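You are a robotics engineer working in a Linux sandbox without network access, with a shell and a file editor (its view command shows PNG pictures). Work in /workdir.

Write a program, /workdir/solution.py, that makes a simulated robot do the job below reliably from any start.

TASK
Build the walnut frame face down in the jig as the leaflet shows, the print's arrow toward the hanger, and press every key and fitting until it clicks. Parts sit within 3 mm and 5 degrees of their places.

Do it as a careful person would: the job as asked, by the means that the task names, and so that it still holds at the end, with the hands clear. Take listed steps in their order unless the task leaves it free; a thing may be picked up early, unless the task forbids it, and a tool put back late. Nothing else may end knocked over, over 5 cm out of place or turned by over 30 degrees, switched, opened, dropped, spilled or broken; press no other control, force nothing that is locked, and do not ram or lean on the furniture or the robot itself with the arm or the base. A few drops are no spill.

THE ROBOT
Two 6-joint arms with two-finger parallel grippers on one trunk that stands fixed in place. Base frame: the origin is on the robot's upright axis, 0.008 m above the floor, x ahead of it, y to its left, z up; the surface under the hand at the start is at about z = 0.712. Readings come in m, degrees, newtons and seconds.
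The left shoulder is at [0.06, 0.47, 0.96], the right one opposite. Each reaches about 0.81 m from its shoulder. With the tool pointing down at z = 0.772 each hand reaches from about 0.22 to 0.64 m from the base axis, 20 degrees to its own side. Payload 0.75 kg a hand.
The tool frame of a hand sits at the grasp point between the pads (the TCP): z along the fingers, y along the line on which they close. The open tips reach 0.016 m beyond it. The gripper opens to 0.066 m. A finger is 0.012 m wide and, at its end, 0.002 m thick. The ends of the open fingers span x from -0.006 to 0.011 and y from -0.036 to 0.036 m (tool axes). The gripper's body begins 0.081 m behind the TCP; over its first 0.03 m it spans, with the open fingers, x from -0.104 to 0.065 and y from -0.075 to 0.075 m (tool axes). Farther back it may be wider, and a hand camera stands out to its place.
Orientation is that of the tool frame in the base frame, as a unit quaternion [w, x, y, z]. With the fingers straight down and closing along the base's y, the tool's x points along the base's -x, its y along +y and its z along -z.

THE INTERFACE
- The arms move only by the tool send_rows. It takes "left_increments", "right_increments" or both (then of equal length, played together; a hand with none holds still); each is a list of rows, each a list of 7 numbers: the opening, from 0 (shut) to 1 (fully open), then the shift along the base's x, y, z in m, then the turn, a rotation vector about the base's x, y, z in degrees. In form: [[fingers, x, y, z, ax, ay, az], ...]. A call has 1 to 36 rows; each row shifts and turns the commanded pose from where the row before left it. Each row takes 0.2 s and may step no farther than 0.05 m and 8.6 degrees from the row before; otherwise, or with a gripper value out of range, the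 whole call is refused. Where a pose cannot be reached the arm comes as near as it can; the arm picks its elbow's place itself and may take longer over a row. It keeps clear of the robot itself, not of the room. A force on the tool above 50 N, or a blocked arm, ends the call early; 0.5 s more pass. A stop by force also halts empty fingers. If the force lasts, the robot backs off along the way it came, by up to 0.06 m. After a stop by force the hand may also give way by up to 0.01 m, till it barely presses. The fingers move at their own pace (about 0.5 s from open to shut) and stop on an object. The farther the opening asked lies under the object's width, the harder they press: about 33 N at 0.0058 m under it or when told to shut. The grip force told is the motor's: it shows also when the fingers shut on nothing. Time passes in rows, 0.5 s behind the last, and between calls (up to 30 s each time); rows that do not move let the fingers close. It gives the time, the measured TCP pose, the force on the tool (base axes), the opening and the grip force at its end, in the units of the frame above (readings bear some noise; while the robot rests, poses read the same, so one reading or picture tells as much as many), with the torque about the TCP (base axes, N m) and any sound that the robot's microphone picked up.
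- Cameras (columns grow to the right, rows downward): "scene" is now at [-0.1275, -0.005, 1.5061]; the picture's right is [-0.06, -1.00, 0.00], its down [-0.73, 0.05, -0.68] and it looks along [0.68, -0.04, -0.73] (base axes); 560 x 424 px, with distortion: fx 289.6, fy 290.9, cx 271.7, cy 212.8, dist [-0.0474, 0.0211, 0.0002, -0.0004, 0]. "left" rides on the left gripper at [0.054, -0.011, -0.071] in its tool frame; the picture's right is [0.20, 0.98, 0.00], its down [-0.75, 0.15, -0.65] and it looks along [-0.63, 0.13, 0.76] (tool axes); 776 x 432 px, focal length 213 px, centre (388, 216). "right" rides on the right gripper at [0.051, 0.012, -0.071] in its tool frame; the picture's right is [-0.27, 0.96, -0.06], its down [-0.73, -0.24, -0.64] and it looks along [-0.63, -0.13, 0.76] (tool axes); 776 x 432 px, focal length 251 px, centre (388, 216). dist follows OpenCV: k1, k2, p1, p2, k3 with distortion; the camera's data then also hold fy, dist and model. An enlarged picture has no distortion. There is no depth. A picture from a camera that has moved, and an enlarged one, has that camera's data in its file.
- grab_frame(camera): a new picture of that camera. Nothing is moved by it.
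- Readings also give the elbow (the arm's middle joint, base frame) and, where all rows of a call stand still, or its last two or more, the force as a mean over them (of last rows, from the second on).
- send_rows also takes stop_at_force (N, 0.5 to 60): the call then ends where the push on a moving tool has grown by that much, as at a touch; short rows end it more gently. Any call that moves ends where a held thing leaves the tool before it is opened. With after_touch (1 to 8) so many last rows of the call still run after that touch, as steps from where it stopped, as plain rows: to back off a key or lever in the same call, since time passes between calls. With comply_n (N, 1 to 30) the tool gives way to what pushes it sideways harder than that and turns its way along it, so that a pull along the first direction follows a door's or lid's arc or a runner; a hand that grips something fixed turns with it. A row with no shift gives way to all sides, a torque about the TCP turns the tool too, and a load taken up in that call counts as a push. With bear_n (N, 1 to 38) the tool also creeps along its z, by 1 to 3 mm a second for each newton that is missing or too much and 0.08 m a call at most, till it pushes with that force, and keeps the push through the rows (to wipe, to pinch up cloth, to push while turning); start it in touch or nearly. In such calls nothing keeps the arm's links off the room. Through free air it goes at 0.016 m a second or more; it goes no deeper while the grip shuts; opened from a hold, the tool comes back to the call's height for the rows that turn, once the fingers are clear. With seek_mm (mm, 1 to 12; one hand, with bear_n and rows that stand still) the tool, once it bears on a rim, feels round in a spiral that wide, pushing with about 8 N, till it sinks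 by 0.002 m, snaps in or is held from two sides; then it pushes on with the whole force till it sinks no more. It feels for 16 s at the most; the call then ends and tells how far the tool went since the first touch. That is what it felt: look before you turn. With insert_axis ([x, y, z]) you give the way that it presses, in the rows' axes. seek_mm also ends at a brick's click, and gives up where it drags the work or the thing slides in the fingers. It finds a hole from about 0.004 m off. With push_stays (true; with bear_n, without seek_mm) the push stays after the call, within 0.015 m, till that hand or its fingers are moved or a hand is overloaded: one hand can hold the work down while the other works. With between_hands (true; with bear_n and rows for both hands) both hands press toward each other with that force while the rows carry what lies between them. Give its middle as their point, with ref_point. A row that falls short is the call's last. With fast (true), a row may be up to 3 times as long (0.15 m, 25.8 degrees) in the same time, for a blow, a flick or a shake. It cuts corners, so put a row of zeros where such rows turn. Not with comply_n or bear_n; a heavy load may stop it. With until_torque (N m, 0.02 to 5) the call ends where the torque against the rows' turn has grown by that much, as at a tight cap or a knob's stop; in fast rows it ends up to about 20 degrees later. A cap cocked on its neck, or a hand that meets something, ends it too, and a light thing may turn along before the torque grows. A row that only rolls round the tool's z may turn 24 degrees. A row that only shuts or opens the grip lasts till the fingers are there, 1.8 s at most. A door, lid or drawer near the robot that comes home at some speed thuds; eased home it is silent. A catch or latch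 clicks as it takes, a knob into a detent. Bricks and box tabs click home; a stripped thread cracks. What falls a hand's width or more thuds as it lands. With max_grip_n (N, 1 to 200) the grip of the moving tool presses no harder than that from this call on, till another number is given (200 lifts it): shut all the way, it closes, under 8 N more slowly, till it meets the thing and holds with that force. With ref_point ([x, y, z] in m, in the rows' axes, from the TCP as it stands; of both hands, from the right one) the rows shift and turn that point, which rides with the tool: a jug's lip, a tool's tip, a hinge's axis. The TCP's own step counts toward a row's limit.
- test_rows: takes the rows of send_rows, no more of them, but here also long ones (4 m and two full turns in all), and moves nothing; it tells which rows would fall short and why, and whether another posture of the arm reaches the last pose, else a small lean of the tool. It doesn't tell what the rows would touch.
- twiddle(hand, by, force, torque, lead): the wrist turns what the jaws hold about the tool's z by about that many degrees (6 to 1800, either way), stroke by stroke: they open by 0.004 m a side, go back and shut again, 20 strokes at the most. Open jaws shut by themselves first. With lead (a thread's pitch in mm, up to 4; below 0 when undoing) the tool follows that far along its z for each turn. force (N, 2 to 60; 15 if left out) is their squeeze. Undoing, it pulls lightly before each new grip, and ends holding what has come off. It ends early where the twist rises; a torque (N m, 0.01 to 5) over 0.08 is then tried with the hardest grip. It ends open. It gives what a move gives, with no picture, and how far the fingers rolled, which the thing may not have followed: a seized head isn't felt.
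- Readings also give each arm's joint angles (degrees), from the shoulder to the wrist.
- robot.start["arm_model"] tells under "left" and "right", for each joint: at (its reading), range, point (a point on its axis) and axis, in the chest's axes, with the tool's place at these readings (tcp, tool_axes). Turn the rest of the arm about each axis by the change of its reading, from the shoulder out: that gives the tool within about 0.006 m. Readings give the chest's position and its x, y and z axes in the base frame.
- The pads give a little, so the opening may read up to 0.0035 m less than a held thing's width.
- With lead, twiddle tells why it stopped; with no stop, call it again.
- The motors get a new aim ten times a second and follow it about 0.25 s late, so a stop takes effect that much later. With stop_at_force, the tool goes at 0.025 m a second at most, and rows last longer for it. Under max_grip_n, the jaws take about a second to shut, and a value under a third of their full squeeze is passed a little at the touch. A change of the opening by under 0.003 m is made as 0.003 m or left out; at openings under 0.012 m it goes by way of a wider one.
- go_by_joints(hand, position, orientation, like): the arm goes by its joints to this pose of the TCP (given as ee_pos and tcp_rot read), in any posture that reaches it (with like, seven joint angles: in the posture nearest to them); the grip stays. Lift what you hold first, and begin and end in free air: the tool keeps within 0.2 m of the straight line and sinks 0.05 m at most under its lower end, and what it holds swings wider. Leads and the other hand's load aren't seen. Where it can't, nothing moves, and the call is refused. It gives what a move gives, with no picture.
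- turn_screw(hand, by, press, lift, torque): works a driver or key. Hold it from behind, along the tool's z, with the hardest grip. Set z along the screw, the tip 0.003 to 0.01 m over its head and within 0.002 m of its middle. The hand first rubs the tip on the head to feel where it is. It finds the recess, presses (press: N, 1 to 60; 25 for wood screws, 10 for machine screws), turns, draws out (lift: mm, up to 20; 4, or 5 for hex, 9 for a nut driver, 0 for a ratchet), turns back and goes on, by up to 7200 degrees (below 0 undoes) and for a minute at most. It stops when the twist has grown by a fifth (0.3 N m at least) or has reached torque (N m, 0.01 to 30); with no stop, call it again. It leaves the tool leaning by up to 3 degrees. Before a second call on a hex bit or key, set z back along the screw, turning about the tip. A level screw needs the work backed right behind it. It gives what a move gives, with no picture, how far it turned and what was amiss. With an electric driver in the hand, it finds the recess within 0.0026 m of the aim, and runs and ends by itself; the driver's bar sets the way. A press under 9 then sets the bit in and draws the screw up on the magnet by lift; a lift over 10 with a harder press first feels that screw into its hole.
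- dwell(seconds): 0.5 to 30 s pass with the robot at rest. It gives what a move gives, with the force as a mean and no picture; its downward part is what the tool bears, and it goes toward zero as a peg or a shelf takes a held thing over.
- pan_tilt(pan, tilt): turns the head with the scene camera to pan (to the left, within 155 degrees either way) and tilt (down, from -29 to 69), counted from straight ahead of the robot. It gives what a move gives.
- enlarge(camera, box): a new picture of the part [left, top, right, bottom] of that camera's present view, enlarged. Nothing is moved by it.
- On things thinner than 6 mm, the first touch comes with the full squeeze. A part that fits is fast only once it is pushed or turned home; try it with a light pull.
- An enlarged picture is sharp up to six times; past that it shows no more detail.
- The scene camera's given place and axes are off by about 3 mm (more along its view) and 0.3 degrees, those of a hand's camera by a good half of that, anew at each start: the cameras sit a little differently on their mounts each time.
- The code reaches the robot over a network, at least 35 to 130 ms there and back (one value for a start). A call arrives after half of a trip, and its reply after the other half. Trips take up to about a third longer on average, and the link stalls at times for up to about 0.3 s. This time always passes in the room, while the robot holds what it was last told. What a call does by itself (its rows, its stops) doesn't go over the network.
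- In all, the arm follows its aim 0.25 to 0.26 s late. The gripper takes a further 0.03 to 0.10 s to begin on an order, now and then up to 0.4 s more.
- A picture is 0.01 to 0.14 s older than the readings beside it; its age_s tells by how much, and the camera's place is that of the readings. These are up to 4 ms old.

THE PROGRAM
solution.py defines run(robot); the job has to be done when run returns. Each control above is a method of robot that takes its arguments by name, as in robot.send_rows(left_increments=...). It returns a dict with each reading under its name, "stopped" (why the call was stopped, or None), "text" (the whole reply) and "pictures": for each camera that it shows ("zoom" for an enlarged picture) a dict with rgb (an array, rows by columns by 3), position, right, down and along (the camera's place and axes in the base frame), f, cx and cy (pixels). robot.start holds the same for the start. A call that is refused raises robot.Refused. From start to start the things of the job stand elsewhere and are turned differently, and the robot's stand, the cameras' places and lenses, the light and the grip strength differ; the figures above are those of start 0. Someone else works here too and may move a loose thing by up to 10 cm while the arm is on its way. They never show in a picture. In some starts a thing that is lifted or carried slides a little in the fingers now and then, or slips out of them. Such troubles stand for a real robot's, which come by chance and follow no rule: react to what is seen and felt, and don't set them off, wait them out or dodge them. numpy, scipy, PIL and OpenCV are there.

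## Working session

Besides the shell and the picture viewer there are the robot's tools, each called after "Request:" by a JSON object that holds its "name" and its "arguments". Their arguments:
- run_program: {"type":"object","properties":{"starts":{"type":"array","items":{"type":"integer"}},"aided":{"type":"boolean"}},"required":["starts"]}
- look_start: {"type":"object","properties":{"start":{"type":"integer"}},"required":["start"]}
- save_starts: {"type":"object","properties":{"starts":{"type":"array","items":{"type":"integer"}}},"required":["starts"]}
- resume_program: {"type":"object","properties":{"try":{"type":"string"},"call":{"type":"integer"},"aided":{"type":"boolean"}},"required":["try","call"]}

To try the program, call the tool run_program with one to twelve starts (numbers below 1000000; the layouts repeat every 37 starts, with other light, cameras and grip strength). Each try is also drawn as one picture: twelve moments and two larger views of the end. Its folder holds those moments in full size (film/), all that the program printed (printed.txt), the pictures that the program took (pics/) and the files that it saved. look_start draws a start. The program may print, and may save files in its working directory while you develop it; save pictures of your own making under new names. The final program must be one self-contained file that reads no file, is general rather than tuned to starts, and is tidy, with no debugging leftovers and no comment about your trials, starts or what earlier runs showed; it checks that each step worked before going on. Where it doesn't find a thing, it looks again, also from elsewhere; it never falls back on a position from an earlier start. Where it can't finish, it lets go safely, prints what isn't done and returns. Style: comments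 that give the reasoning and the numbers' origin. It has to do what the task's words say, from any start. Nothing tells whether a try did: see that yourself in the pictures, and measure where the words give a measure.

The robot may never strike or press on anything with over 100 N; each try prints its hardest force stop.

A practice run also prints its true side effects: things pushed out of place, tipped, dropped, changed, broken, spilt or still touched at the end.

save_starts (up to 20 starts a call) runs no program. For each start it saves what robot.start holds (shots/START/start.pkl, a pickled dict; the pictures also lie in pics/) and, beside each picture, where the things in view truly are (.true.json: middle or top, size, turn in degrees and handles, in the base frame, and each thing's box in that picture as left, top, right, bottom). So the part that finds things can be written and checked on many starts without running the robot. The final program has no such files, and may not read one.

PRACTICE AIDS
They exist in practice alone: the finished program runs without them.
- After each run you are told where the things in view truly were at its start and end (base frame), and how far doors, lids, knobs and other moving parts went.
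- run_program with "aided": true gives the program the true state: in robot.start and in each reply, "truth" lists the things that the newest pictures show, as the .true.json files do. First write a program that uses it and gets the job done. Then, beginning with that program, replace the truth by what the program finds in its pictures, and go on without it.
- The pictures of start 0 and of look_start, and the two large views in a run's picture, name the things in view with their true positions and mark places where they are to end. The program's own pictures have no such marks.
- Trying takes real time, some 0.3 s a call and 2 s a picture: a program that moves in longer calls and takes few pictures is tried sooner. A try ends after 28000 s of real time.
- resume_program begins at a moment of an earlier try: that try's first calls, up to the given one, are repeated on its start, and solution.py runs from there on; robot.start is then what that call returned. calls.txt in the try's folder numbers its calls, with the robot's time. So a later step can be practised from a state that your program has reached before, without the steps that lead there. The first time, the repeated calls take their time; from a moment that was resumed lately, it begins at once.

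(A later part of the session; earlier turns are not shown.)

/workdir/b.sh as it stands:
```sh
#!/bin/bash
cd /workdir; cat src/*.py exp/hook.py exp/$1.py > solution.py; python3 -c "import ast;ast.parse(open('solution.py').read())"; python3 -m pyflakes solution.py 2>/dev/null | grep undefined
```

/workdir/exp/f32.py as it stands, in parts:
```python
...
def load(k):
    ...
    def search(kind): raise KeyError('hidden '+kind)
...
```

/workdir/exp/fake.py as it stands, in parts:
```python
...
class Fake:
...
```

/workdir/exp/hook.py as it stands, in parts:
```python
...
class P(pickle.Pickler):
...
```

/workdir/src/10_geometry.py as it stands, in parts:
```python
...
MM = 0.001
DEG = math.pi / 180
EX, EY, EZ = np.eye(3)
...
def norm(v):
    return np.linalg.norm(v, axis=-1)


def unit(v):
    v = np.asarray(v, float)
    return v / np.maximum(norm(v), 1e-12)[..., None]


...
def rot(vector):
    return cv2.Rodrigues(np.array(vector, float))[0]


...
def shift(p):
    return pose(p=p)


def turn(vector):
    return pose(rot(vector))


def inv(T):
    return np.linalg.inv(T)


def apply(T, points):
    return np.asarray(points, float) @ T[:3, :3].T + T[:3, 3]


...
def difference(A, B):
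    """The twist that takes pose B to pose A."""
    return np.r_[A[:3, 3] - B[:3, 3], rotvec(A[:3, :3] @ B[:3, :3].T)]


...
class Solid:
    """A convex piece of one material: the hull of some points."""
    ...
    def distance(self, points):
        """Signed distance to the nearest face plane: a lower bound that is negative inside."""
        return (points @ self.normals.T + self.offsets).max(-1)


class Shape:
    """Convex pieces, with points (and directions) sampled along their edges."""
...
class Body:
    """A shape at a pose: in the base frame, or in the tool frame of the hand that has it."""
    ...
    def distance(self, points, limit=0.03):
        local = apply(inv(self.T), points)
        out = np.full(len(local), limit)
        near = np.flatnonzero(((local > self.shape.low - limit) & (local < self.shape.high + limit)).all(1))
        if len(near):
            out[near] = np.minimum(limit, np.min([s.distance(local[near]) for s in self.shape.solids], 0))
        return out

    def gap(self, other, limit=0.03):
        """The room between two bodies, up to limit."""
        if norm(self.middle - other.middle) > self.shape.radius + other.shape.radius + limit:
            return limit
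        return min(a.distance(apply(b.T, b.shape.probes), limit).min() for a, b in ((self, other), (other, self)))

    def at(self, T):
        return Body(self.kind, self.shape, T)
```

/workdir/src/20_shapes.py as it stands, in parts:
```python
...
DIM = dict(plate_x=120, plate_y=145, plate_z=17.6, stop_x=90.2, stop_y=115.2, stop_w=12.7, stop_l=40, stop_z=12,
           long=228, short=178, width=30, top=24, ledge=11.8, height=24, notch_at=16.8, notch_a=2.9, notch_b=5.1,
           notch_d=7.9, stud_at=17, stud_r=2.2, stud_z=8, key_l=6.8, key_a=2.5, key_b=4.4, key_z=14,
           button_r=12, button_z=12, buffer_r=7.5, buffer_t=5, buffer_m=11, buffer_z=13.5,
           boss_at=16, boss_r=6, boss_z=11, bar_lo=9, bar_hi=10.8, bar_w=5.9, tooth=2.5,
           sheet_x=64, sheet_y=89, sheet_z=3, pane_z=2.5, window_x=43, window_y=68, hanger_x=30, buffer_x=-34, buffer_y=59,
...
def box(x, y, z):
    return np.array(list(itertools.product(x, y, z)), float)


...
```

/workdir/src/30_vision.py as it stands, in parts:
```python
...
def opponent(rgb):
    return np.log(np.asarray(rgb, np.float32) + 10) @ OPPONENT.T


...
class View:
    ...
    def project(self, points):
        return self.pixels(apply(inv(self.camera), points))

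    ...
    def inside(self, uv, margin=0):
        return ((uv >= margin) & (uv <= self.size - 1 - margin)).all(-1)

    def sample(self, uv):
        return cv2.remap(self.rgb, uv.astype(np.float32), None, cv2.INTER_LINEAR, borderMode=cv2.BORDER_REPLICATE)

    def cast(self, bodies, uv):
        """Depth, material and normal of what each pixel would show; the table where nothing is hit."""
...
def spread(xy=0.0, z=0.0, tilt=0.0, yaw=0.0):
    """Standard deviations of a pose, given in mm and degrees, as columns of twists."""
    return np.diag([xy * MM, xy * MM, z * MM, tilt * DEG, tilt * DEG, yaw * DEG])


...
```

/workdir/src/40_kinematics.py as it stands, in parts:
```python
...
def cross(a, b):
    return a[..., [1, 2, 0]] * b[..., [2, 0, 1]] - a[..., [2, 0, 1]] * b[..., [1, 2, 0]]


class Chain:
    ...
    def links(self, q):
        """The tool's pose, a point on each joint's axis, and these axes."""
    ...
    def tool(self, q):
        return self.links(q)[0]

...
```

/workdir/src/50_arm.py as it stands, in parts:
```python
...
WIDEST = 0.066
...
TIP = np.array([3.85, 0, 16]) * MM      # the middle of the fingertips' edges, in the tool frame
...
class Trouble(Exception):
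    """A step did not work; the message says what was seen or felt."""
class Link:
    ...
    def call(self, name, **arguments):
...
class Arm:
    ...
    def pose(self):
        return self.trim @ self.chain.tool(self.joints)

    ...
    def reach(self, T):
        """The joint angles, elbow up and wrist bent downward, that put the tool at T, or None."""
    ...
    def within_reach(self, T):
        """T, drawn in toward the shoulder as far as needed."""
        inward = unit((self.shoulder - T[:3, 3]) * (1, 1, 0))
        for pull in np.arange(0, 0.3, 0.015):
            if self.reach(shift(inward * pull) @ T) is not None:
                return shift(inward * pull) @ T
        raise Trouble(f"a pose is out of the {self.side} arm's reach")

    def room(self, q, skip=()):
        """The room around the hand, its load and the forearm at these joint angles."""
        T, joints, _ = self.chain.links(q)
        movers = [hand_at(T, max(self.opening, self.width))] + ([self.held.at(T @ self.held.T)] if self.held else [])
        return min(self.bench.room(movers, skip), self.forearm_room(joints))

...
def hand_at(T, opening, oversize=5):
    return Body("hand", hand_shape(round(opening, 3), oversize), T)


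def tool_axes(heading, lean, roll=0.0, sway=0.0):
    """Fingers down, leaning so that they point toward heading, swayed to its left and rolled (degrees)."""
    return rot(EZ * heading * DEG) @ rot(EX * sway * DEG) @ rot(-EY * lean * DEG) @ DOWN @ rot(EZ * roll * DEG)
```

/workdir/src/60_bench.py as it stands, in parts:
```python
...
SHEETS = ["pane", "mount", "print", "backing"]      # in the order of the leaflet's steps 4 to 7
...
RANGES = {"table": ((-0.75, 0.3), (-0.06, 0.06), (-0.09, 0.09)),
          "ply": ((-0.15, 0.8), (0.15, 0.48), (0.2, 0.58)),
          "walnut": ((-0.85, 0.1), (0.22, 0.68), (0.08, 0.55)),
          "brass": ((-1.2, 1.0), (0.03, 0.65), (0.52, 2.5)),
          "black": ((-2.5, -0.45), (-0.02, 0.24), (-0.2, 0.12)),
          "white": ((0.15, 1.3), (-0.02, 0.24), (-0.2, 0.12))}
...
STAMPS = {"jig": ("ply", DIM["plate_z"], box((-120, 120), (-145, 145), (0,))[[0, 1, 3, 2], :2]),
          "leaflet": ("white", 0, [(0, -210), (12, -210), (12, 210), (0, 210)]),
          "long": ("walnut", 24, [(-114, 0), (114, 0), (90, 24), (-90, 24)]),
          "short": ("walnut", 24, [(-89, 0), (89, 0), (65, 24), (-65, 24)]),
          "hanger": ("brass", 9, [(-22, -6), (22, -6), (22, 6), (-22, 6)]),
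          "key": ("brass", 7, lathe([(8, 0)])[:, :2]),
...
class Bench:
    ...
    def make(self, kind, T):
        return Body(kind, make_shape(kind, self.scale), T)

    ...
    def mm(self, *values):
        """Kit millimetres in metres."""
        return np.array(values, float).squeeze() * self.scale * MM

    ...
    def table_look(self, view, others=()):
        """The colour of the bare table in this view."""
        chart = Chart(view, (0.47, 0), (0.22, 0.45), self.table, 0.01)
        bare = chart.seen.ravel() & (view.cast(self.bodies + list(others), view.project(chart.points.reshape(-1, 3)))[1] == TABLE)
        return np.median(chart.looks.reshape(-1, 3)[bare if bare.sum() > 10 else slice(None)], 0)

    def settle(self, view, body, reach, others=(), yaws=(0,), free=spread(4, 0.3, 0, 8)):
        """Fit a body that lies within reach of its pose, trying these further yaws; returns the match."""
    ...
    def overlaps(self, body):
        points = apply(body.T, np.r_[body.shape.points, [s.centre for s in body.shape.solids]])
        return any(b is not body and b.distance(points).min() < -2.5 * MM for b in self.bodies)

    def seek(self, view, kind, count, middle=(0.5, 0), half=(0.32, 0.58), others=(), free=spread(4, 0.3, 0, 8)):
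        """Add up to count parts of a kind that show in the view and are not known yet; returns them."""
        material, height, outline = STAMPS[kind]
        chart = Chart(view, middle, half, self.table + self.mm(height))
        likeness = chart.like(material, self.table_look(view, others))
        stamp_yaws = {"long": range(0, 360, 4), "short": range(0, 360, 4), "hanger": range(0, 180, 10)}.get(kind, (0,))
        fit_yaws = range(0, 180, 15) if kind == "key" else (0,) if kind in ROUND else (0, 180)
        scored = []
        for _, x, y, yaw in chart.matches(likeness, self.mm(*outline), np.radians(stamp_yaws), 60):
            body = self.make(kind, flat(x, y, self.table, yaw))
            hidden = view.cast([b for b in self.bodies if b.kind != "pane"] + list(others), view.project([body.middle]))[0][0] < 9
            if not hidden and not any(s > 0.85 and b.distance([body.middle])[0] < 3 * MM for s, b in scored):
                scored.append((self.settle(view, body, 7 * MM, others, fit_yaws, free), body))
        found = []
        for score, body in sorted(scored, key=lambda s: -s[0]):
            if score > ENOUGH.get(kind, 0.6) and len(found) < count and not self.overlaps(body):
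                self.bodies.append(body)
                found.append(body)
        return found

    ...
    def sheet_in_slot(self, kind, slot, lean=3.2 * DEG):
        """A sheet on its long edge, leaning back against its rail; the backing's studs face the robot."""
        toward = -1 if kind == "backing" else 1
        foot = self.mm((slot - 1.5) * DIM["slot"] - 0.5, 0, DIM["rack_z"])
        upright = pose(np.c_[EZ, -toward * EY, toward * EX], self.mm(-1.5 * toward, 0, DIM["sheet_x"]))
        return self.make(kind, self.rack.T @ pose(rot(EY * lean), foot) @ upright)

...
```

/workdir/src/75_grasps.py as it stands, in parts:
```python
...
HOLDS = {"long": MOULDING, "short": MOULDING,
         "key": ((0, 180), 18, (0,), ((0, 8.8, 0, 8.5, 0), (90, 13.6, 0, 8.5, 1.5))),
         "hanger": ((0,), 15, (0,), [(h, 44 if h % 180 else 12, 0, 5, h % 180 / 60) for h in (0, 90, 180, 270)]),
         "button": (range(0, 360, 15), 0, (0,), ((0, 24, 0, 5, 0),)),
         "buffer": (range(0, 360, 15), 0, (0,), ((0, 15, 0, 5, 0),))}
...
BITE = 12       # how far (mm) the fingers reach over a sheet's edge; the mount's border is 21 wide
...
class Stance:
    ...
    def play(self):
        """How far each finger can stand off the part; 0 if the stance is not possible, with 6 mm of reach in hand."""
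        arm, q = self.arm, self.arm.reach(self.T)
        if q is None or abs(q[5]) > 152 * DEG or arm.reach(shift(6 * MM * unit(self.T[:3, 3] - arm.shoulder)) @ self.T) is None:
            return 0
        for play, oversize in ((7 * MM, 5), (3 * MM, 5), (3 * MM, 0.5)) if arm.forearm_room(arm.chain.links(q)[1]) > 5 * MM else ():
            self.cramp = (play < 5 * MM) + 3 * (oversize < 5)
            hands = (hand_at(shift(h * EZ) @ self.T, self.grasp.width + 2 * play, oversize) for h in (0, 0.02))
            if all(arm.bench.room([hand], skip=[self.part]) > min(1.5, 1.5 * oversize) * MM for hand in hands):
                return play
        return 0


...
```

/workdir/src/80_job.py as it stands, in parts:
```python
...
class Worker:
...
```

View /workdir/v/m.png

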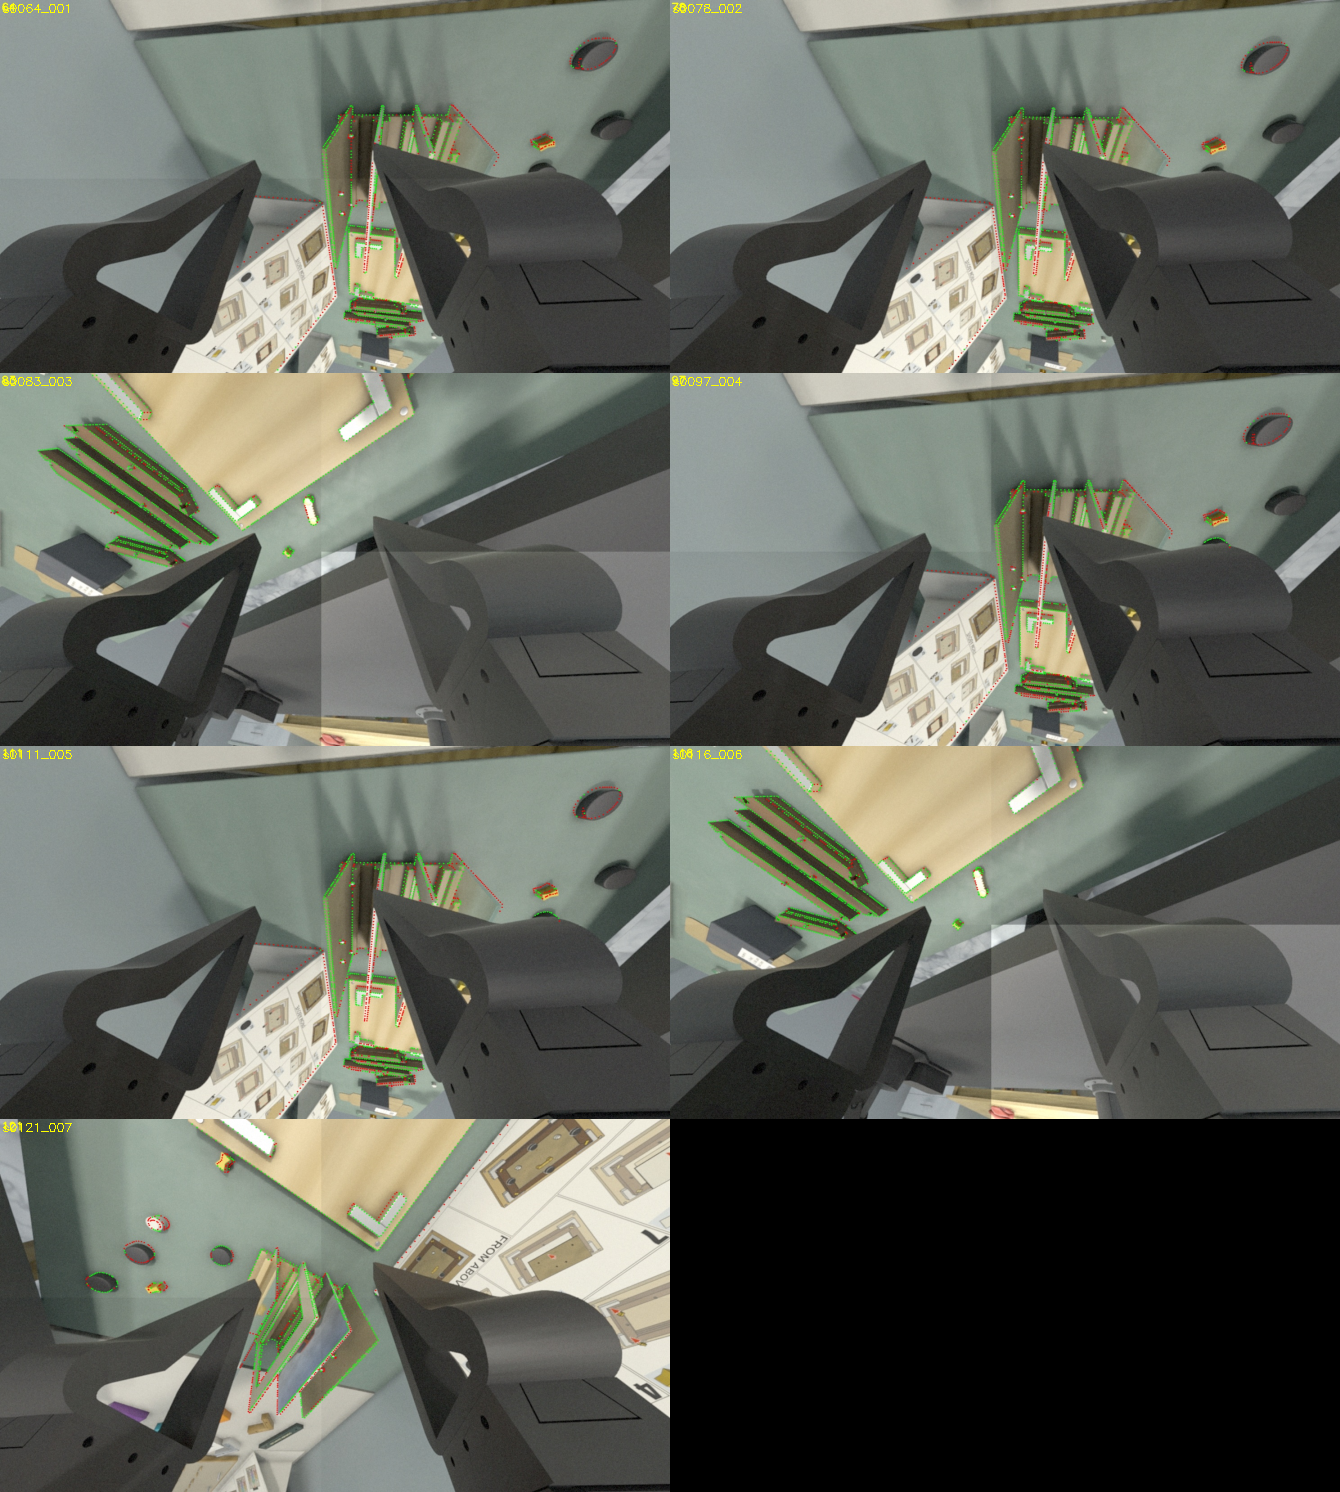

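View /workdir/runs/027_start20/film/10_178s.png

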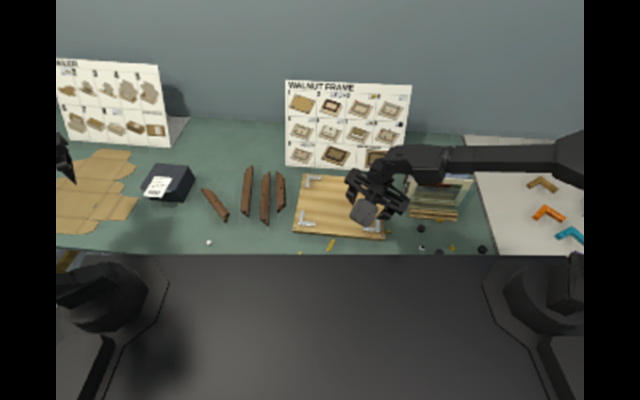

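```bash
cd /workdir && python3 - <<'EOF'
import pickle
s=pickle.load(open('/workdir/shots/20/start.pkl','rb'))
print(s['arm_model']['right']['range'],s['arm_model']['right']['point'])
EOF
grep -l test_rows exp/*.py; grep -h test_rows exp/*.py | head -5
```

```text
[[-175.0, 175.0], [-104.0, 70.0], [0.0, 0.0], [2.0, 178.0], [-175.0, 175.0], [-105.0, 126.0], [-175.0, 175.0]] [[0.06, -0.47, -0.048], [0.06, -0.47, 0.0], [0.06, -0.47, 0.0], [0.0723, -0.4626, 0.3055], [0.2406, -0.3611, 0.268], [0.3247, -0.3103, 0.2493], [0.3234, -0.3108, 0.1445]]
exp/e7.py
    print(L.call('test_rows',left_increments=[[1,0.001,0,0,0,0,0]])['text'])
```

```bash
cd /workdir && cat > exp/e17.py <<'EOF'
def go(robot):
    w=Worker(robot); a=w.right; out=[]
    for y,z,lean,roll in [(y,.725,l,r) for y in (-.405,-.1) for l in (10,0,-10,-20,-30,-40) for r in (0,45,90,135)]+[(-.1,z,0,r) for z in (.66,.69,.76,.79,.82,.85,.88) for r in (0,90)]:
        R=tool_axes(0,lean,roll); T=pose(R,np.array([.31,y,z])-R@TIP); d=difference(T,a.pose)
        rows=[[0.5,*d[:3].tolist(),*(d[3:]/DEG).tolist()]]+[[0.5,-0.005,0,0,0,0,0]]*35
        r=w.link.call('test_rows',right_increments=rows); out.append((y,z,lean,roll,r['text']))
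    pickle.dump(out,open('t.pkl','wb'))
EOF
./b.sh e17
```

```text
(no output)
```

Request:
{"name": "run_program", "arguments": {"starts": [20], "aided": true}}

```text
start 20: the program ran to its end; ended at 3 s after 62 calls; force stops 0; side effects: none; picture: runs/029_start20/film.png
truly, at the start (base frame, m): long moulding middle [0.466, 0.27, 0.733], turned 5.0 degrees; short moulding middle [0.463, 0.15, 0.733], turned -173.0 degrees; long moulding middle [0.433, 0.202, 0.733], turned 5.0 degrees; short moulding middle [0.409, 0.362, 0.733], turned -139.0 degrees; acrylic pane middle [0.373, -0.353, 0.788], turned -96.0 degrees; window mount middle [0.413, -0.357, 0.788], turned -96.0 degrees; red pickup print middle [0.452, -0.362, 0.788], turned -96.0 degrees; studded backing board middle [0.488, -0.365, 0.788], turned -96.0 degrees; dovetail key middle [0.249, -0.383, 0.724], turned -17.0 degrees; retaining button middle [0.233, -0.341, 0.723], turned -9.0 degrees; dovetail key middle [0.225, 0.071, 0.724], turned 140.0 degrees; retaining button middle [0.246, -0.471, 0.723], turned -31.0 degrees; dovetail key middle [0.345, -0.371, 0.724], turned 41.0 degrees; dovetail key middle [0.303, -0.202, 0.724], turned -153.0 degrees; retaining button middle [0.317, -0.306, 0.723], turned 100.0 degrees; sawtooth hanger middle [0.258, -0.021, 0.723], turned -28.0 degrees
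truly, at the end (base frame, m): long moulding middle [0.466, 0.27, 0.733], turned 5.0 degrees; short moulding middle [0.463, 0.15, 0.733], turned -173.0 degrees; long moulding middle [0.433, 0.202, 0.733], turned 5.0 degrees; short moulding middle [0.409, 0.362, 0.733], turned -139.0 degrees; acrylic pane middle [0.373, -0.353, 0.788], turned -96.0 degrees; window mount middle [0.413, -0.357, 0.788], turned -96.0 degrees; red pickup print middle [0.452, -0.362, 0.788], turned -96.0 degrees; studded backing board middle [0.488, -0.365, 0.788], turned -96.0 degrees; dovetail key middle [0.249, -0.383, 0.724], turned -17.0 degrees; retaining button middle [0.233, -0.341, 0.723], turned -9.0 degrees; dovetail key middle [0.225, 0.071, 0.724], turned 140.0 degrees; retaining button middle [0.246, -0.471, 0.723], turned -31.0 degrees; dovetail key middle [0.345, -0.371, 0.724], turned 41.0 degrees; dovetail key middle [0.303, -0.202, 0.724], turned -153.0 degrees; retaining button middle [0.317, -0.306, 0.723], turned 100.0 degrees; sawtooth hanger middle [0.258, -0.021, 0.723], turned -28.0 degrees
```

```bash
cd /workdir && cat runs/029_start20/out.txt; python3 - <<'EOF'
import pickle
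o=pickle.load(open('runs/029_start20/t.pkl','rb'))
print(o[4]); print(o[14])
EOF
```

```text
(-0.405, 0.725, 0, 0, "right hand would fall short: row 16, 17, 18, 19, 20, 21, 22, 23, 24, 25, 26, 27, 28, 29, 30, 31, 32, 33, 34, 35, 36 (row 16: the arm would meet the robot's body; short by 0.004 m and 0.0 degrees; no clear posture reaches the last pose from here)")
(-0.405, 0.725, -20, 90, "right hand would fall short: row 21, 22, 23, 24, 25, 26, 27, 28, 29, 30, 31, 32, 33, 34, 35, 36 (row 21: the arm would meet the robot's body; short by 0.005 m and 0.0 degrees; no clear posture reaches the last pose from here)")
```

```bash
cd /workdir && cat > exp/f35.py <<'EOF'
from fake import *
import re
o=pickle.load(open('runs/029_start20/t.pkl','rb')); w=Worker(Fake(20)); a=w.right; D=[]
for y,z,lean,roll,t in o:
    m=re.search(r'\(row (\d+): ([^;]*); short by ([\d.]+)',t)
    if not m: print(y,z,lean,roll,t[:60]); continue
    x=.31-.005*(int(m[1])-1)+float(m[3]); R=tool_axes(0,lean,roll); T=pose(R,np.array([x,y,z])-R@TIP); h=hand_at(T,.033,0); P=apply(T,h.shape.corners); P=P[P[:,2]>z+.06]; i=P[:,0].argmin()
    q=a.reach(T)
    print(y,z,lean,roll,'x=%.3f'%x,m[2][-12:],(P[i]*1e3).round(),'gap %.0f'%(h.gap(w.bench.platform)/MM),None if q is None else (q/DEG).round())
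EOF
python3 exp/f35.py
```

```text
-0.405 0.725 10 0 x=0.256 robot's body [ 178. -426.  816.] gap -27 None
-0.405 0.725 10 45 x=0.259 robot's body [ 179. -451.  834.] gap -25 None
-0.405 0.725 10 90 x=0.272 he shoulder) [ 177. -423.  831.] gap -27 None
-0.405 0.725 10 135 x=0.306 he shoulder) [ 192. -466.  843.] gap -13 None
-0.405 0.725 0 0 x=0.239 robot's body [ 178. -426.  828.] gap -27 None
-0.405 0.725 0 45 x=0.239 robot's body [ 179. -451.  846.] gap -26 None
-0.405 0.725 0 90 x=0.254 robot's body [ 179. -423.  846.] gap -26 [ 17.  15. 152.   0.  13. 107.]
-0.405 0.725 0 135 x=0.263 robot's body [ 171. -466.  861.] gap -22 [ 17.  16. 151.   0.  14. 152.]
-0.405 0.725 -10 0 x=0.220 robot's body [ 174. -426.  816.] gap -31 [ 18.  17. 150.   8.  23.  10.]
-0.405 0.725 -10 45 x=0.225 robot's body [ 182. -377.  816.] gap -23 [ 17.  17. 150.   7.  23.  55.]
-0.405 0.725 -10 90 x=0.238 robot's body [ 181. -423.  834.] gap -22 [ 16.  18. 148.   7.  24.  99.]
-0.405 0.725 -10 135 x=0.236 robot's body [ 164. -466.  847.] gap -17 [ 16.  17. 148.   7.  24. 145.]
-0.405 0.725 -20 0 x=0.200 robot's body [ 171. -426.  823.] gap -32 [ 17.  21. 147.  11.  32.   7.]
-0.405 0.725 -20 45 x=0.212 robot's body [ 185. -377.  822.] gap -20 [ 15.  21. 145.   9.  34.  51.]
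-0.405 0.725 -20 90 x=0.215 robot's body [ 178. -423.  842.] gap -16 [ 15.  21. 145.   9.  34.  96.]
-0.405 0.725 -20 135 x=0.214 robot's body [ 165. -466.  858.] gap -24 [ 15.  21. 145.  10.  34. 142.]
-0.405 0.725 -30 0 x=0.181 robot's body [ 169. -426.  827.] gap -30 [ 16.  26. 143.  12.  41.   4.]
-0.405 0.725 -30 45 x=0.199 robot's body [ 187. -426.  806.] gap -20 [ 14.  26. 140.  10.  43.  50.]
-0.405 0.725 -30 90 x=0.205 robot's body [ 189. -423.  847.] gap -16 [ 14.  26. 139.  10.  44.  95.]
-0.405 0.725 -30 135 x=0.202 robot's body [ 176. -466.  864.] gap -22 [ 14.  26. 141.  10.  43. 140.]
-0.405 0.725 -40 0 x=0.163 robot's body [ 169. -426.  827.] gap -39 [ 15.  32. 140.  13.  48.   3.]
-0.405 0.725 -40 45 x=0.193 robot's body [ 195. -426.  807.] gap -25 [ 13.  33. 134.  10.  53.  49.]
-0.405 0.725 -40 90 x=0.198 robot's body [ 200. -437.  807.] gap -21 [ 12.  32. 134.  10.  54.  94.]
-0.405 0.725 -40 135 x=0.195 robot's body [ 191. -391.  812.] gap -23 [ 13.  32. 135.  10.  53. 139.]
-0.1 0.725 10 0 x=0.256 robot's body [ 178. -121.  816.] gap -27 [ 66.  34. 107. -16.  35.  79.]
-0.1 0.725 10 45 x=0.259 robot's body [ 179. -146.  834.] gap -25 [ 66.  34. 108. -16.  35. 124.]
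-0.1 0.725 10 90 x=0.272 robot's body [ 177. -118.  831.] gap -27 [ 65.  35. 107. -16.  35. 167.]
-0.1 0.725 10 135 x=0.368 he shoulder) [ 254. -161.  843.] gap 30 [  54.   41.   94.  -13.   40. -162.]
-0.1 0.725 0 0 x=0.240 robot's body [ 179. -121.  828.] gap -26 [ 64.  35. 105.   0.  40.  63.]
-0.1 0.725 0 45 x=0.240 robot's body [ 180. -146.  846.] gap -25 [ 64.  35. 106.   0.  39. 108.]
-0.1 0.725 0 90 x=0.254 robot's body [ 179. -118.  846.] gap -26 [ 62.  35. 105.   0.  40. 152.]
-0.1 0.725 0 135 x=0.345 he shoulder) [ 253. -161.  861.] gap 30 None
-0.1 0.725 -10 0 x=0.219 robot's body [ 173. -121.  816.] gap -32 [ 62.  37. 103.  12.  46.  52.]
-0.1 0.725 -10 45 x=0.225 robot's body [182. -72. 816.] gap -23 [ 61.  37. 103.  12.  46.  97.]
-0.1 0.725 -10 90 x=0.238 robot's body [ 181. -118.  834.] gap -22 [ 60.  37. 102.  12.  47. 141.]
-0.1 0.725 -10 135 x=0.323 he shoulder) [ 251. -161.  847.] gap 30 None
-0.1 0.725 -20 0 x=0.200 robot's body [ 171. -121.  823.] gap -32 [ 60.  39. 101.  22.  53.  44.]
-0.1 0.725 -20 45 x=0.212 robot's body [185. -72. 822.] gap -20 [ 58.  39. 100.  21.  54.  88.]
-0.1 0.725 -20 90 x=0.215 robot's body [ 178. -118.  842.] gap -16 [ 58.  39. 100.  21.  54. 133.]
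-0.1 0.725 -20 135 x=0.271 he shoulder) [ 222. -161.  858.] gap 13 None
-0.1 0.725 -30 0 x=0.181 robot's body [ 169. -121.  827.] gap -30 [58. 42. 98. 29. 60. 38.]
-0.1 0.725 -30 45 x=0.199 robot's body [ 187. -121.  806.] gap -20 [56. 43. 96. 28. 62. 83.]
-0.1 0.725 -30 90 x=0.205 robot's body [ 189. -118.  847.] gap -16 [ 55.  43.  96.  28.  62. 128.]
-0.1 0.725 -30 135 x=0.202 robot's body [ 176. -161.  864.] gap -22 None
-0.1 0.725 -40 0 x=0.163 robot's body [ 169. -121.  827.] gap -39 [57. 46. 95. 36. 67. 34.]
-0.1 0.725 -40 45 x=0.193 robot's body [ 195. -121.  807.] gap -25 [53. 48. 91. 33. 71. 79.]
-0.1 0.725 -40 90 x=0.198 robot's body [ 200. -132.  807.] gap -21 [ 53.  48.  91.  33.  71. 123.]
-0.1 0.725 -40 135 x=0.195 robot's body [191. -86. 812.] gap -23 [ 54.  47.  92.  33.  71. 169.]
-0.1 0.66 0 0 x=0.230 robot's body [ 169. -121.  763.] gap -36 [ 65.  45. 104.   0.  31.  65.]
-0.1 0.66 0 90 x=0.254 robot's body [ 179. -118.  781.] gap -26 [ 62.  45. 103.   0.  32. 152.]
-0.1 0.69 0 0 x=0.240 robot's body [ 179. -121.  793.] gap -26 [ 64.  40. 104.   0.  35.  63.]
-0.1 0.69 0 90 x=0.254 robot's body [ 179. -118.  811.] gap -26 [ 62.  40. 104.   0.  36. 152.]
-0.1 0.76 0 0 x=0.202 robot's body [ 141. -121.  863.] gap -24 [ 68.  28. 109.   0.  43.  68.]
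-0.1 0.76 0 90 x=0.238 robot's body [ 163. -118.  881.] gap -20 [ 64.  29. 107.   0.  44. 154.]
-0.1 0.79 0 0 x=0.191 robot's body [ 130. -121.  893.] gap -27 [ 70.  24. 109.   0.  47.  70.]
-0.1 0.79 0 90 x=0.230 robot's body [ 155. -118.  911.] gap -16 [ 65.  25. 107.   0.  48. 155.]
-0.1 0.82 0 0 x=0.185 robot's body [ 124. -121.  923.] gap -26 [ 71.  20. 109.   0.  52.  71.]
-0.1 0.82 0 90 x=0.217 robot's body [ 142. -118.  941.] gap -15 [ 67.  21. 107.   0.  52. 157.]
-0.1 0.85 0 0 every row is in reach
-0.1 0.85 0 90 every row is in reach
-0.1 0.88 0 0 every row is in reach
-0.1 0.88 0 90 every row is in reach
```

```bash
cd /workdir
sed -n 95,161p src/10_geometry.py; grep -h -A1 "take" runs/026_start*/out.txt | grep -c take; grep -h width runs/026_start*/out.txt | awk '{print $4,$6}' | sort -k2,2n -k1,1n | tr '\n' ';'
```

```text
    def __init__(self, points, material):
        self.points = points = np.asarray(points, float)
        self.material = MATERIALS.index(material)
        hull = ConvexHull(points)
        normals = hull.equations[:, :3]
        face = np.argmax(normals @ normals.T > 0.99999, axis=1)
        planes = hull.equations[np.unique(face)]
        self.normals, self.offsets = planes[:, :3], planes[:, 3]
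        edges = {tuple(sorted(np.delete(hull.simplices[i], k)))
                 for i in range(len(face)) for k, j in enumerate(hull.neighbors[i])
                 if face[i] != face[j]}
        self.edges = points[np.array(sorted(edges))]
        self.low, self.high = points.min(0), points.max(0)
        self.centre = (self.low + self.high) / 2
        self.radius = norm(points - self.centre).max()

    def distance(self, points):
        """Signed distance to the nearest face plane: a lower bound that is negative inside."""
        return (points @ self.normals.T + self.offsets).max(-1)


class Shape:
    """Convex pieces, with points (and directions) sampled along their edges."""

    def __init__(self, solids, spacing, grain=4 * MM):
        self.solids = solids
        points, directions = [], []
        for a, b in np.concatenate([s.edges for s in solids]):
            n = max(1, int(norm(b - a) / spacing + 0.37))
            points.append(a + np.outer((np.arange(n) + 0.5) / n, b - a))
            directions.append(np.tile(unit(b - a), (n, 1)))
        self.points, self.directions = np.concatenate(points), np.concatenate(directions)
        self.corners = np.concatenate([s.points for s in solids])
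        self.low, self.high = self.corners.min(0), self.corners.max(0)
        self.centre = (self.low + self.high) / 2
        self.radius = norm(self.corners - self.centre).max()
        both = np.r_[self.corners, self.points]
        self.probes = both[np.unique(np.round(both / grain), axis=0, return_index=True)[1]]


class Body:
    """A shape at a pose: in the base frame, or in the tool frame of the hand that has it."""

    def __init__(self, kind, shape, T, hand=None):
        self.kind, self.shape, self.T, self.hand = kind, shape, T, hand

    @property
    def middle(self):
        return apply(self.T, self.shape.centre)

    def distance(self, points, limit=0.03):
        local = apply(inv(self.T), points)
        out = np.full(len(local), limit)
        near = np.flatnonzero(((local > self.shape.low - limit) & (local < self.shape.high + limit)).all(1))
        if len(near):
            out[near] = np.minimum(limit, np.min([s.distance(local[near]) for s in self.shape.solids], 0))
        return out

    def gap(self, other, limit=0.03):
        """The room between two bodies, up to limit."""
        if norm(self.middle - other.middle) > self.shape.radius + other.shape.radius + limit:
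            return limit
        return min(a.distance(apply(b.T, b.shape.probes), limit).min() for a, b in ((self, other), (other, self)))

    def at(self, T):
        return Body(self.kind, self.shape, T)
62
7.1 8.2;7.1 8.2;7.1 8.2;7.1 8.2;7.6 8.6;7.6 8.6;7.6 8.6;7.6 8.6;7.5 8.7;7.5 8.7;7.5 8.7;7.7 8.7;7.9 8.8;7.9 8.8;7.9 8.8;7.9 8.8;13.2 15.1;20.9 22.5;22.4 23.6;22.8 24.1;22.8 24.1;23.0 24.1;23.0 24.1;23.0 24.1;23.3 24.1;24.5 25.3;27.4 28.1;27.4 28.1;27.4 28.1;27.4 28.1;27.6 28.1;27.9 28.5;28.1 28.5;28.8 29.3;28.8 29.3;28.8 29.3;28.8 29.3;28.8 29.3;28.8 29.3;28.8 29.3;28.8 29.3;28.6 29.6;28.8 29.6;28.8 29.6;29.0 29.6;29.0 29.6;29.0 29.6;29.0 29.6;29.0 29.6;29.0 29.6;29.8 30.1;29.8 30.1;29.8 30.1;30.0 30.1;30.0 30.1;30.0 30.1;31.2 31.6;31.2 31.6;31.2 31.6;31.2 31.6;32.6 31.6;
```

```bash
cd /workdir && ./rep <<'EOF'
@@@ 60
        # The robot's own deck, with the margin that the arms keep from it.
...
0.01), np.eye(4))
===
        # The robot's own deck, with the margin that test_rows shows the arms to keep from it.
        self.deck = Body("deck", Shape([Solid(box((0, 0.179), (-0.65, 0.65), (0.79, 0.85)), "unknown")], 0.01), np.eye(4))
@@@ 60
self.bodies + [self.platform] if
===
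self.bodies + [self.deck] if
@@@ 60
    def rescale(self, factor):
===
    def on_table(self, points):
        """The table's near and right edges are 0.235 and 0.47 m from the jig's middle; the kit ends 0.52 m to its left."""
        local = apply(inv(self.jig.T), points)[..., :2]
        return ((local > (-0.225, -0.465)) & (local < (0.33, 0.55))).all(-1)

    def rescale(self, factor):
@@@ 60
        return any(b is not body and b.distance(points).min() < -2.5 * MM for b in self.bodies)
===
        return any(b.distance(points).min() < -2.5 * MM or norm(b.middle - body.middle) < 9 * MM for b in self.bodies)
@@@ 60
    def seek(self, view, kind, count, middle=(0.5, 0), half=(0.32, 0.58), others=(), free=spread(4, 0.3, 0, 8)):
...
        stamp_yaws = 
===
    def seek(self, view, kind, count, others=()):
        """Add up to count parts of a kind that show in the view and are not known yet; returns them."""
        material, height, outline = STAMPS[kind]
        middle, half = (view.T[:2, 3], (0.35, 0.35)) if view.hand else (apply(self.jig.T, (0.05, 0.04, 0))[:2], (0.36, 0.56))
        chart = Chart(view, middle, half, self.table + self.mm(height))
        likeness = chart.like(material, self.table_look(view, others)) * self.on_table(chart.points)
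        stamp_yaws = 
@@@ 60
            if not hidden and not any(s > 0.85 and b.distance([body.middle])[0] < 3 * MM for s, b in scored):
                scored.append((self.settle(view, body, 7 * MM, others, fit_yaws, free), body))
===
            if not hidden and not any(s > 0.85 and b.distance([body.middle])[0] < 3 * MM for s, b in scored):
                scored.append((self.settle(view, body, 7 * MM, others, fit_yaws), body))
@@@ 60
and len(found) < count and not self.overlaps(body):
===
and len(found) < count and not self.overlaps(body) and self.shows(view, body, others):
@@@ 60
    def seek(
===
    def shows(self, view, body, others):
        """Whether the body lies on the table, mostly in sight, and has its material's colour there."""
        points = apply(body.T, body.shape.centre + 0.75 * (body.shape.probes - body.shape.centre))
        uv = view.project(points)
        seen = view.inside(uv) & (view.cast([b for b in self.bodies if b.kind != "pane"] + list(others), uv)[0] > view.cast([body], uv)[0])
        alike = like(opponent(view.sample(uv[None]))[0], STAMPS[body.kind][0], self.table_look(view, others))
        return self.on_table(points).all() and seen.mean() > 0.45 and alike[seen].mean() > 0.3

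    def seek(
@@@ 60
class Chart:
===
def like(looks, material, table):
    low, high = np.array(RANGES[material]).T
    step = (looks - table) / (0.36, 1, 1)
    return ((step > low) & (step < high)).all(-1)


class Chart:
@@@ 60
        low, high = np.array(RANGES[material]).T
        step = (self.looks - table) / (0.36, 1, 1)
        return (((step > low) & (step < high)).all(-1) & self.seen).astype(np.float32)
===
        return (like(self.looks, material, table) & self.seen).astype(np.float32)
@@@ 60
    def sheet_in_slot(self, kind, slot, lean=3.2 * DEG):
...
    def find_rack(
===
    def sheet_in_slot(self, kind, aside=0.0, lean=3.2 * DEG):
        """A sheet on its long edge, leaning back against its rail; the backing's studs face the robot."""
        toward = -1 if kind == "backing" else 1
        foot = self.mm((SHEETS.index(kind) - 1.5) * DIM["slot"] - 0.5, 0, DIM["rack_z"]) + aside * EY
        upright = pose(np.c_[EZ, -toward * EY, toward * EX], self.mm(-1.5 * toward, 0, DIM["sheet_x"]))
        return self.make(kind, self.rack.T @ pose(rot(EY * lean), foot) @ upright)

    def hanging(self, kind, aside):
        """Places, with their costs, by which a sheet in the rack is gripped. Where the arm is too short to come
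        down upright, it leans, and the sheet hinges between the fingertips."""
        upright, hinge = self.sheet_in_slot(kind, aside, 0).T, shift(self.mm(DIM["sheet_x"] - BITE, 0, DIM["sheet_z"] / 2))
        axis = upright[:3, :3].T @ self.rack.T[:3, 1]
        return [(lean / 4, upright @ hinge @ turn(-axis * lean * DEG) @ inv(hinge)) for lean in range(0, 25, 3)]

    def find_rack(
@@@ 60
[self.sheet_in_slot(kind, slot) for slot, kind in enumerate(SHEETS)]
===
[self.sheet_in_slot(kind) for kind in SHEETS]
@@@ 50
    def within_reach(self, T):
...
    def forearm_room(
===
    def within_reach(self, T):
        """T, drawn in toward the shoulder, or put out from it and from the deck, as far as needed."""
        out = (T[:3, 3] - self.shoulder) * (1, 1, 0)
        way = -unit(out) * (norm(out) > 0.45) + EX * (T[0, 3] < 0.35 or norm(out) <= 0.45)
        for pull in np.arange(0, 0.3, 0.01):
            q = self.reach(shift(way * pull) @ T)
            if q is not None and self.deck_room(q) > 5 * MM:
                return shift(way * pull) @ T
        raise Trouble(f"a pose is out of the {self.side} arm's reach")

    def room(self, q, skip=()):
        """The room around the hand, its load and the forearm at these joint angles."""
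        T, joints, _ = self.chain.links(q)
        movers = [hand_at(T, max(self.opening, self.width))] + ([self.held.at(T @ self.held.T)] if self.held else [])
        return min(self.bench.room(movers, skip), self.forearm_room(joints), self.deck_room(q))

    def deck_room(self, q):
        """The robot judges its distance from the deck by the readings, not by where the hand truly is."""
        return hand_at(self.nominal.tool(q), WIDEST).gap(self.bench.deck)

    def forearm_room(
@@@ 50
        if not 0.17 < norm(out[:2])
===
        if not 0.15 < norm(out[:2])
@@@ 75
(0, 25, -25, 45, -45), 
===
(0, 25, -25, 45, -45, 60, -60), 
@@@ 75
class Stance:
...
def best_pair(
===
class Stance:
    """An arm's tool in a grasp of a part that is at place. The fingers may come at it askew by a twist and
    a sway (degrees), which they take out as they close."""

    def __init__(self, arm, grasp, part, place, cost, twist=0, sway=0):
        self.arm, self.grasp, self.part, self.place, self.T = arm, grasp, part, place, place @ grasp.askew(twist, sway)
        self.span = grasp.width + 0.012 * (abs(twist) + abs(sway)) * DEG        # a finger is 0.012 m wide
        # A stretched arm is soft and steers badly; at 0.606 m from the shoulder, the wrist is at its end.
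        stretch = math.dist(self.T[:3, 3] - 0.2 * self.T[:3, 2], arm.chain.points[1])
        cost += grasp.cost + 2 * bool(twist) + (twist / 14) ** 2 + 3 * bool(sway) + (sway / 10) ** 2
        self.cost = cost + (max(0, stretch - 0.52) / 0.037) ** 2 if stretch < 0.598 else math.inf

    @functools.cached_property
    def play(self):
        """How far each finger can stand off the part; 0 if the stance is not possible, with 6 mm of reach in hand."""
        arm, q = self.arm, self.arm.reach(self.T)
        if q is None or abs(q[5]) > 152 * DEG or arm.reach(shift(6 * MM * unit(self.T[:3, 3] - arm.shoulder)) @ self.T) is None:
            return 0
        if arm.forearm_room(arm.chain.links(q)[1]) < 5 * MM or arm.deck_room(q) < 3 * MM:
            return 0
        for play, oversize, self.cramp in ((7 * MM, 5, 0), (3 * MM, 5, 1), (3 * MM, 0.5, 6)):
            hands = (hand_at(shift(h * EZ) @ self.T, self.span + 2 * play, oversize) for h in (0, 0.02))
            if all(arm.bench.room([hand], skip=[self.part]) > min(1.5, 1.5 * oversize) * MM for hand in hands):
                return play
        return 0


def stances(arms, grasps, part, places, skews=((0, 0),)):
    """For each arm and grasp, the stances within reach at these places (cost, pose), cheapest first."""
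    places = [(cost, place @ turn(EZ * yaw * DEG)) for cost, place in places for yaw in HOLDS.get(part.kind, [(0,)])[0]]
    found = {}
    for arm, grasp in itertools.product(arms, grasps):
        options = (Stance(arm, grasp, part, place, cost, *skew) for cost, place in places for skew in skews)
        found[arm, grasp] = sorted((s for s in options if s.cost < math.inf), key=lambda s: s.cost)
    return found


def best_pair(
@@@ 75
width, cost, label
===
width, cost, label
@@@ 75
def grasps_of(bench, kind):
===
def grasps_of(bench, kind):
@@@ 75
pose(R, tip - R @ TIP), width, cost, label
===
pose(R, tip - R @ TIP), width, cost, label

    @functools.lru_cache(maxsize=64)
    def askew(self, twist, sway):
        pinch = shift(apply(self.T, TIP))
        return pinch @ turn(EZ * twist * DEG) @ turn(cross(self.T[:3, 1], EZ) * sway * DEG) @ inv(pinch) @ self.T
EOF
grep -n "askew" src/75_grasps.py
```

```text
FAILED 2 75 'width, cost, label'
29:    def askew(self, twist, sway):
51:    """An arm's tool in a grasp of a part that is at place. The fingers may come at it askew by a twist and
55:        self.arm, self.grasp, self.part, self.place, self.T = arm, grasp, part, place, place @ grasp.askew(twist, sway)
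```

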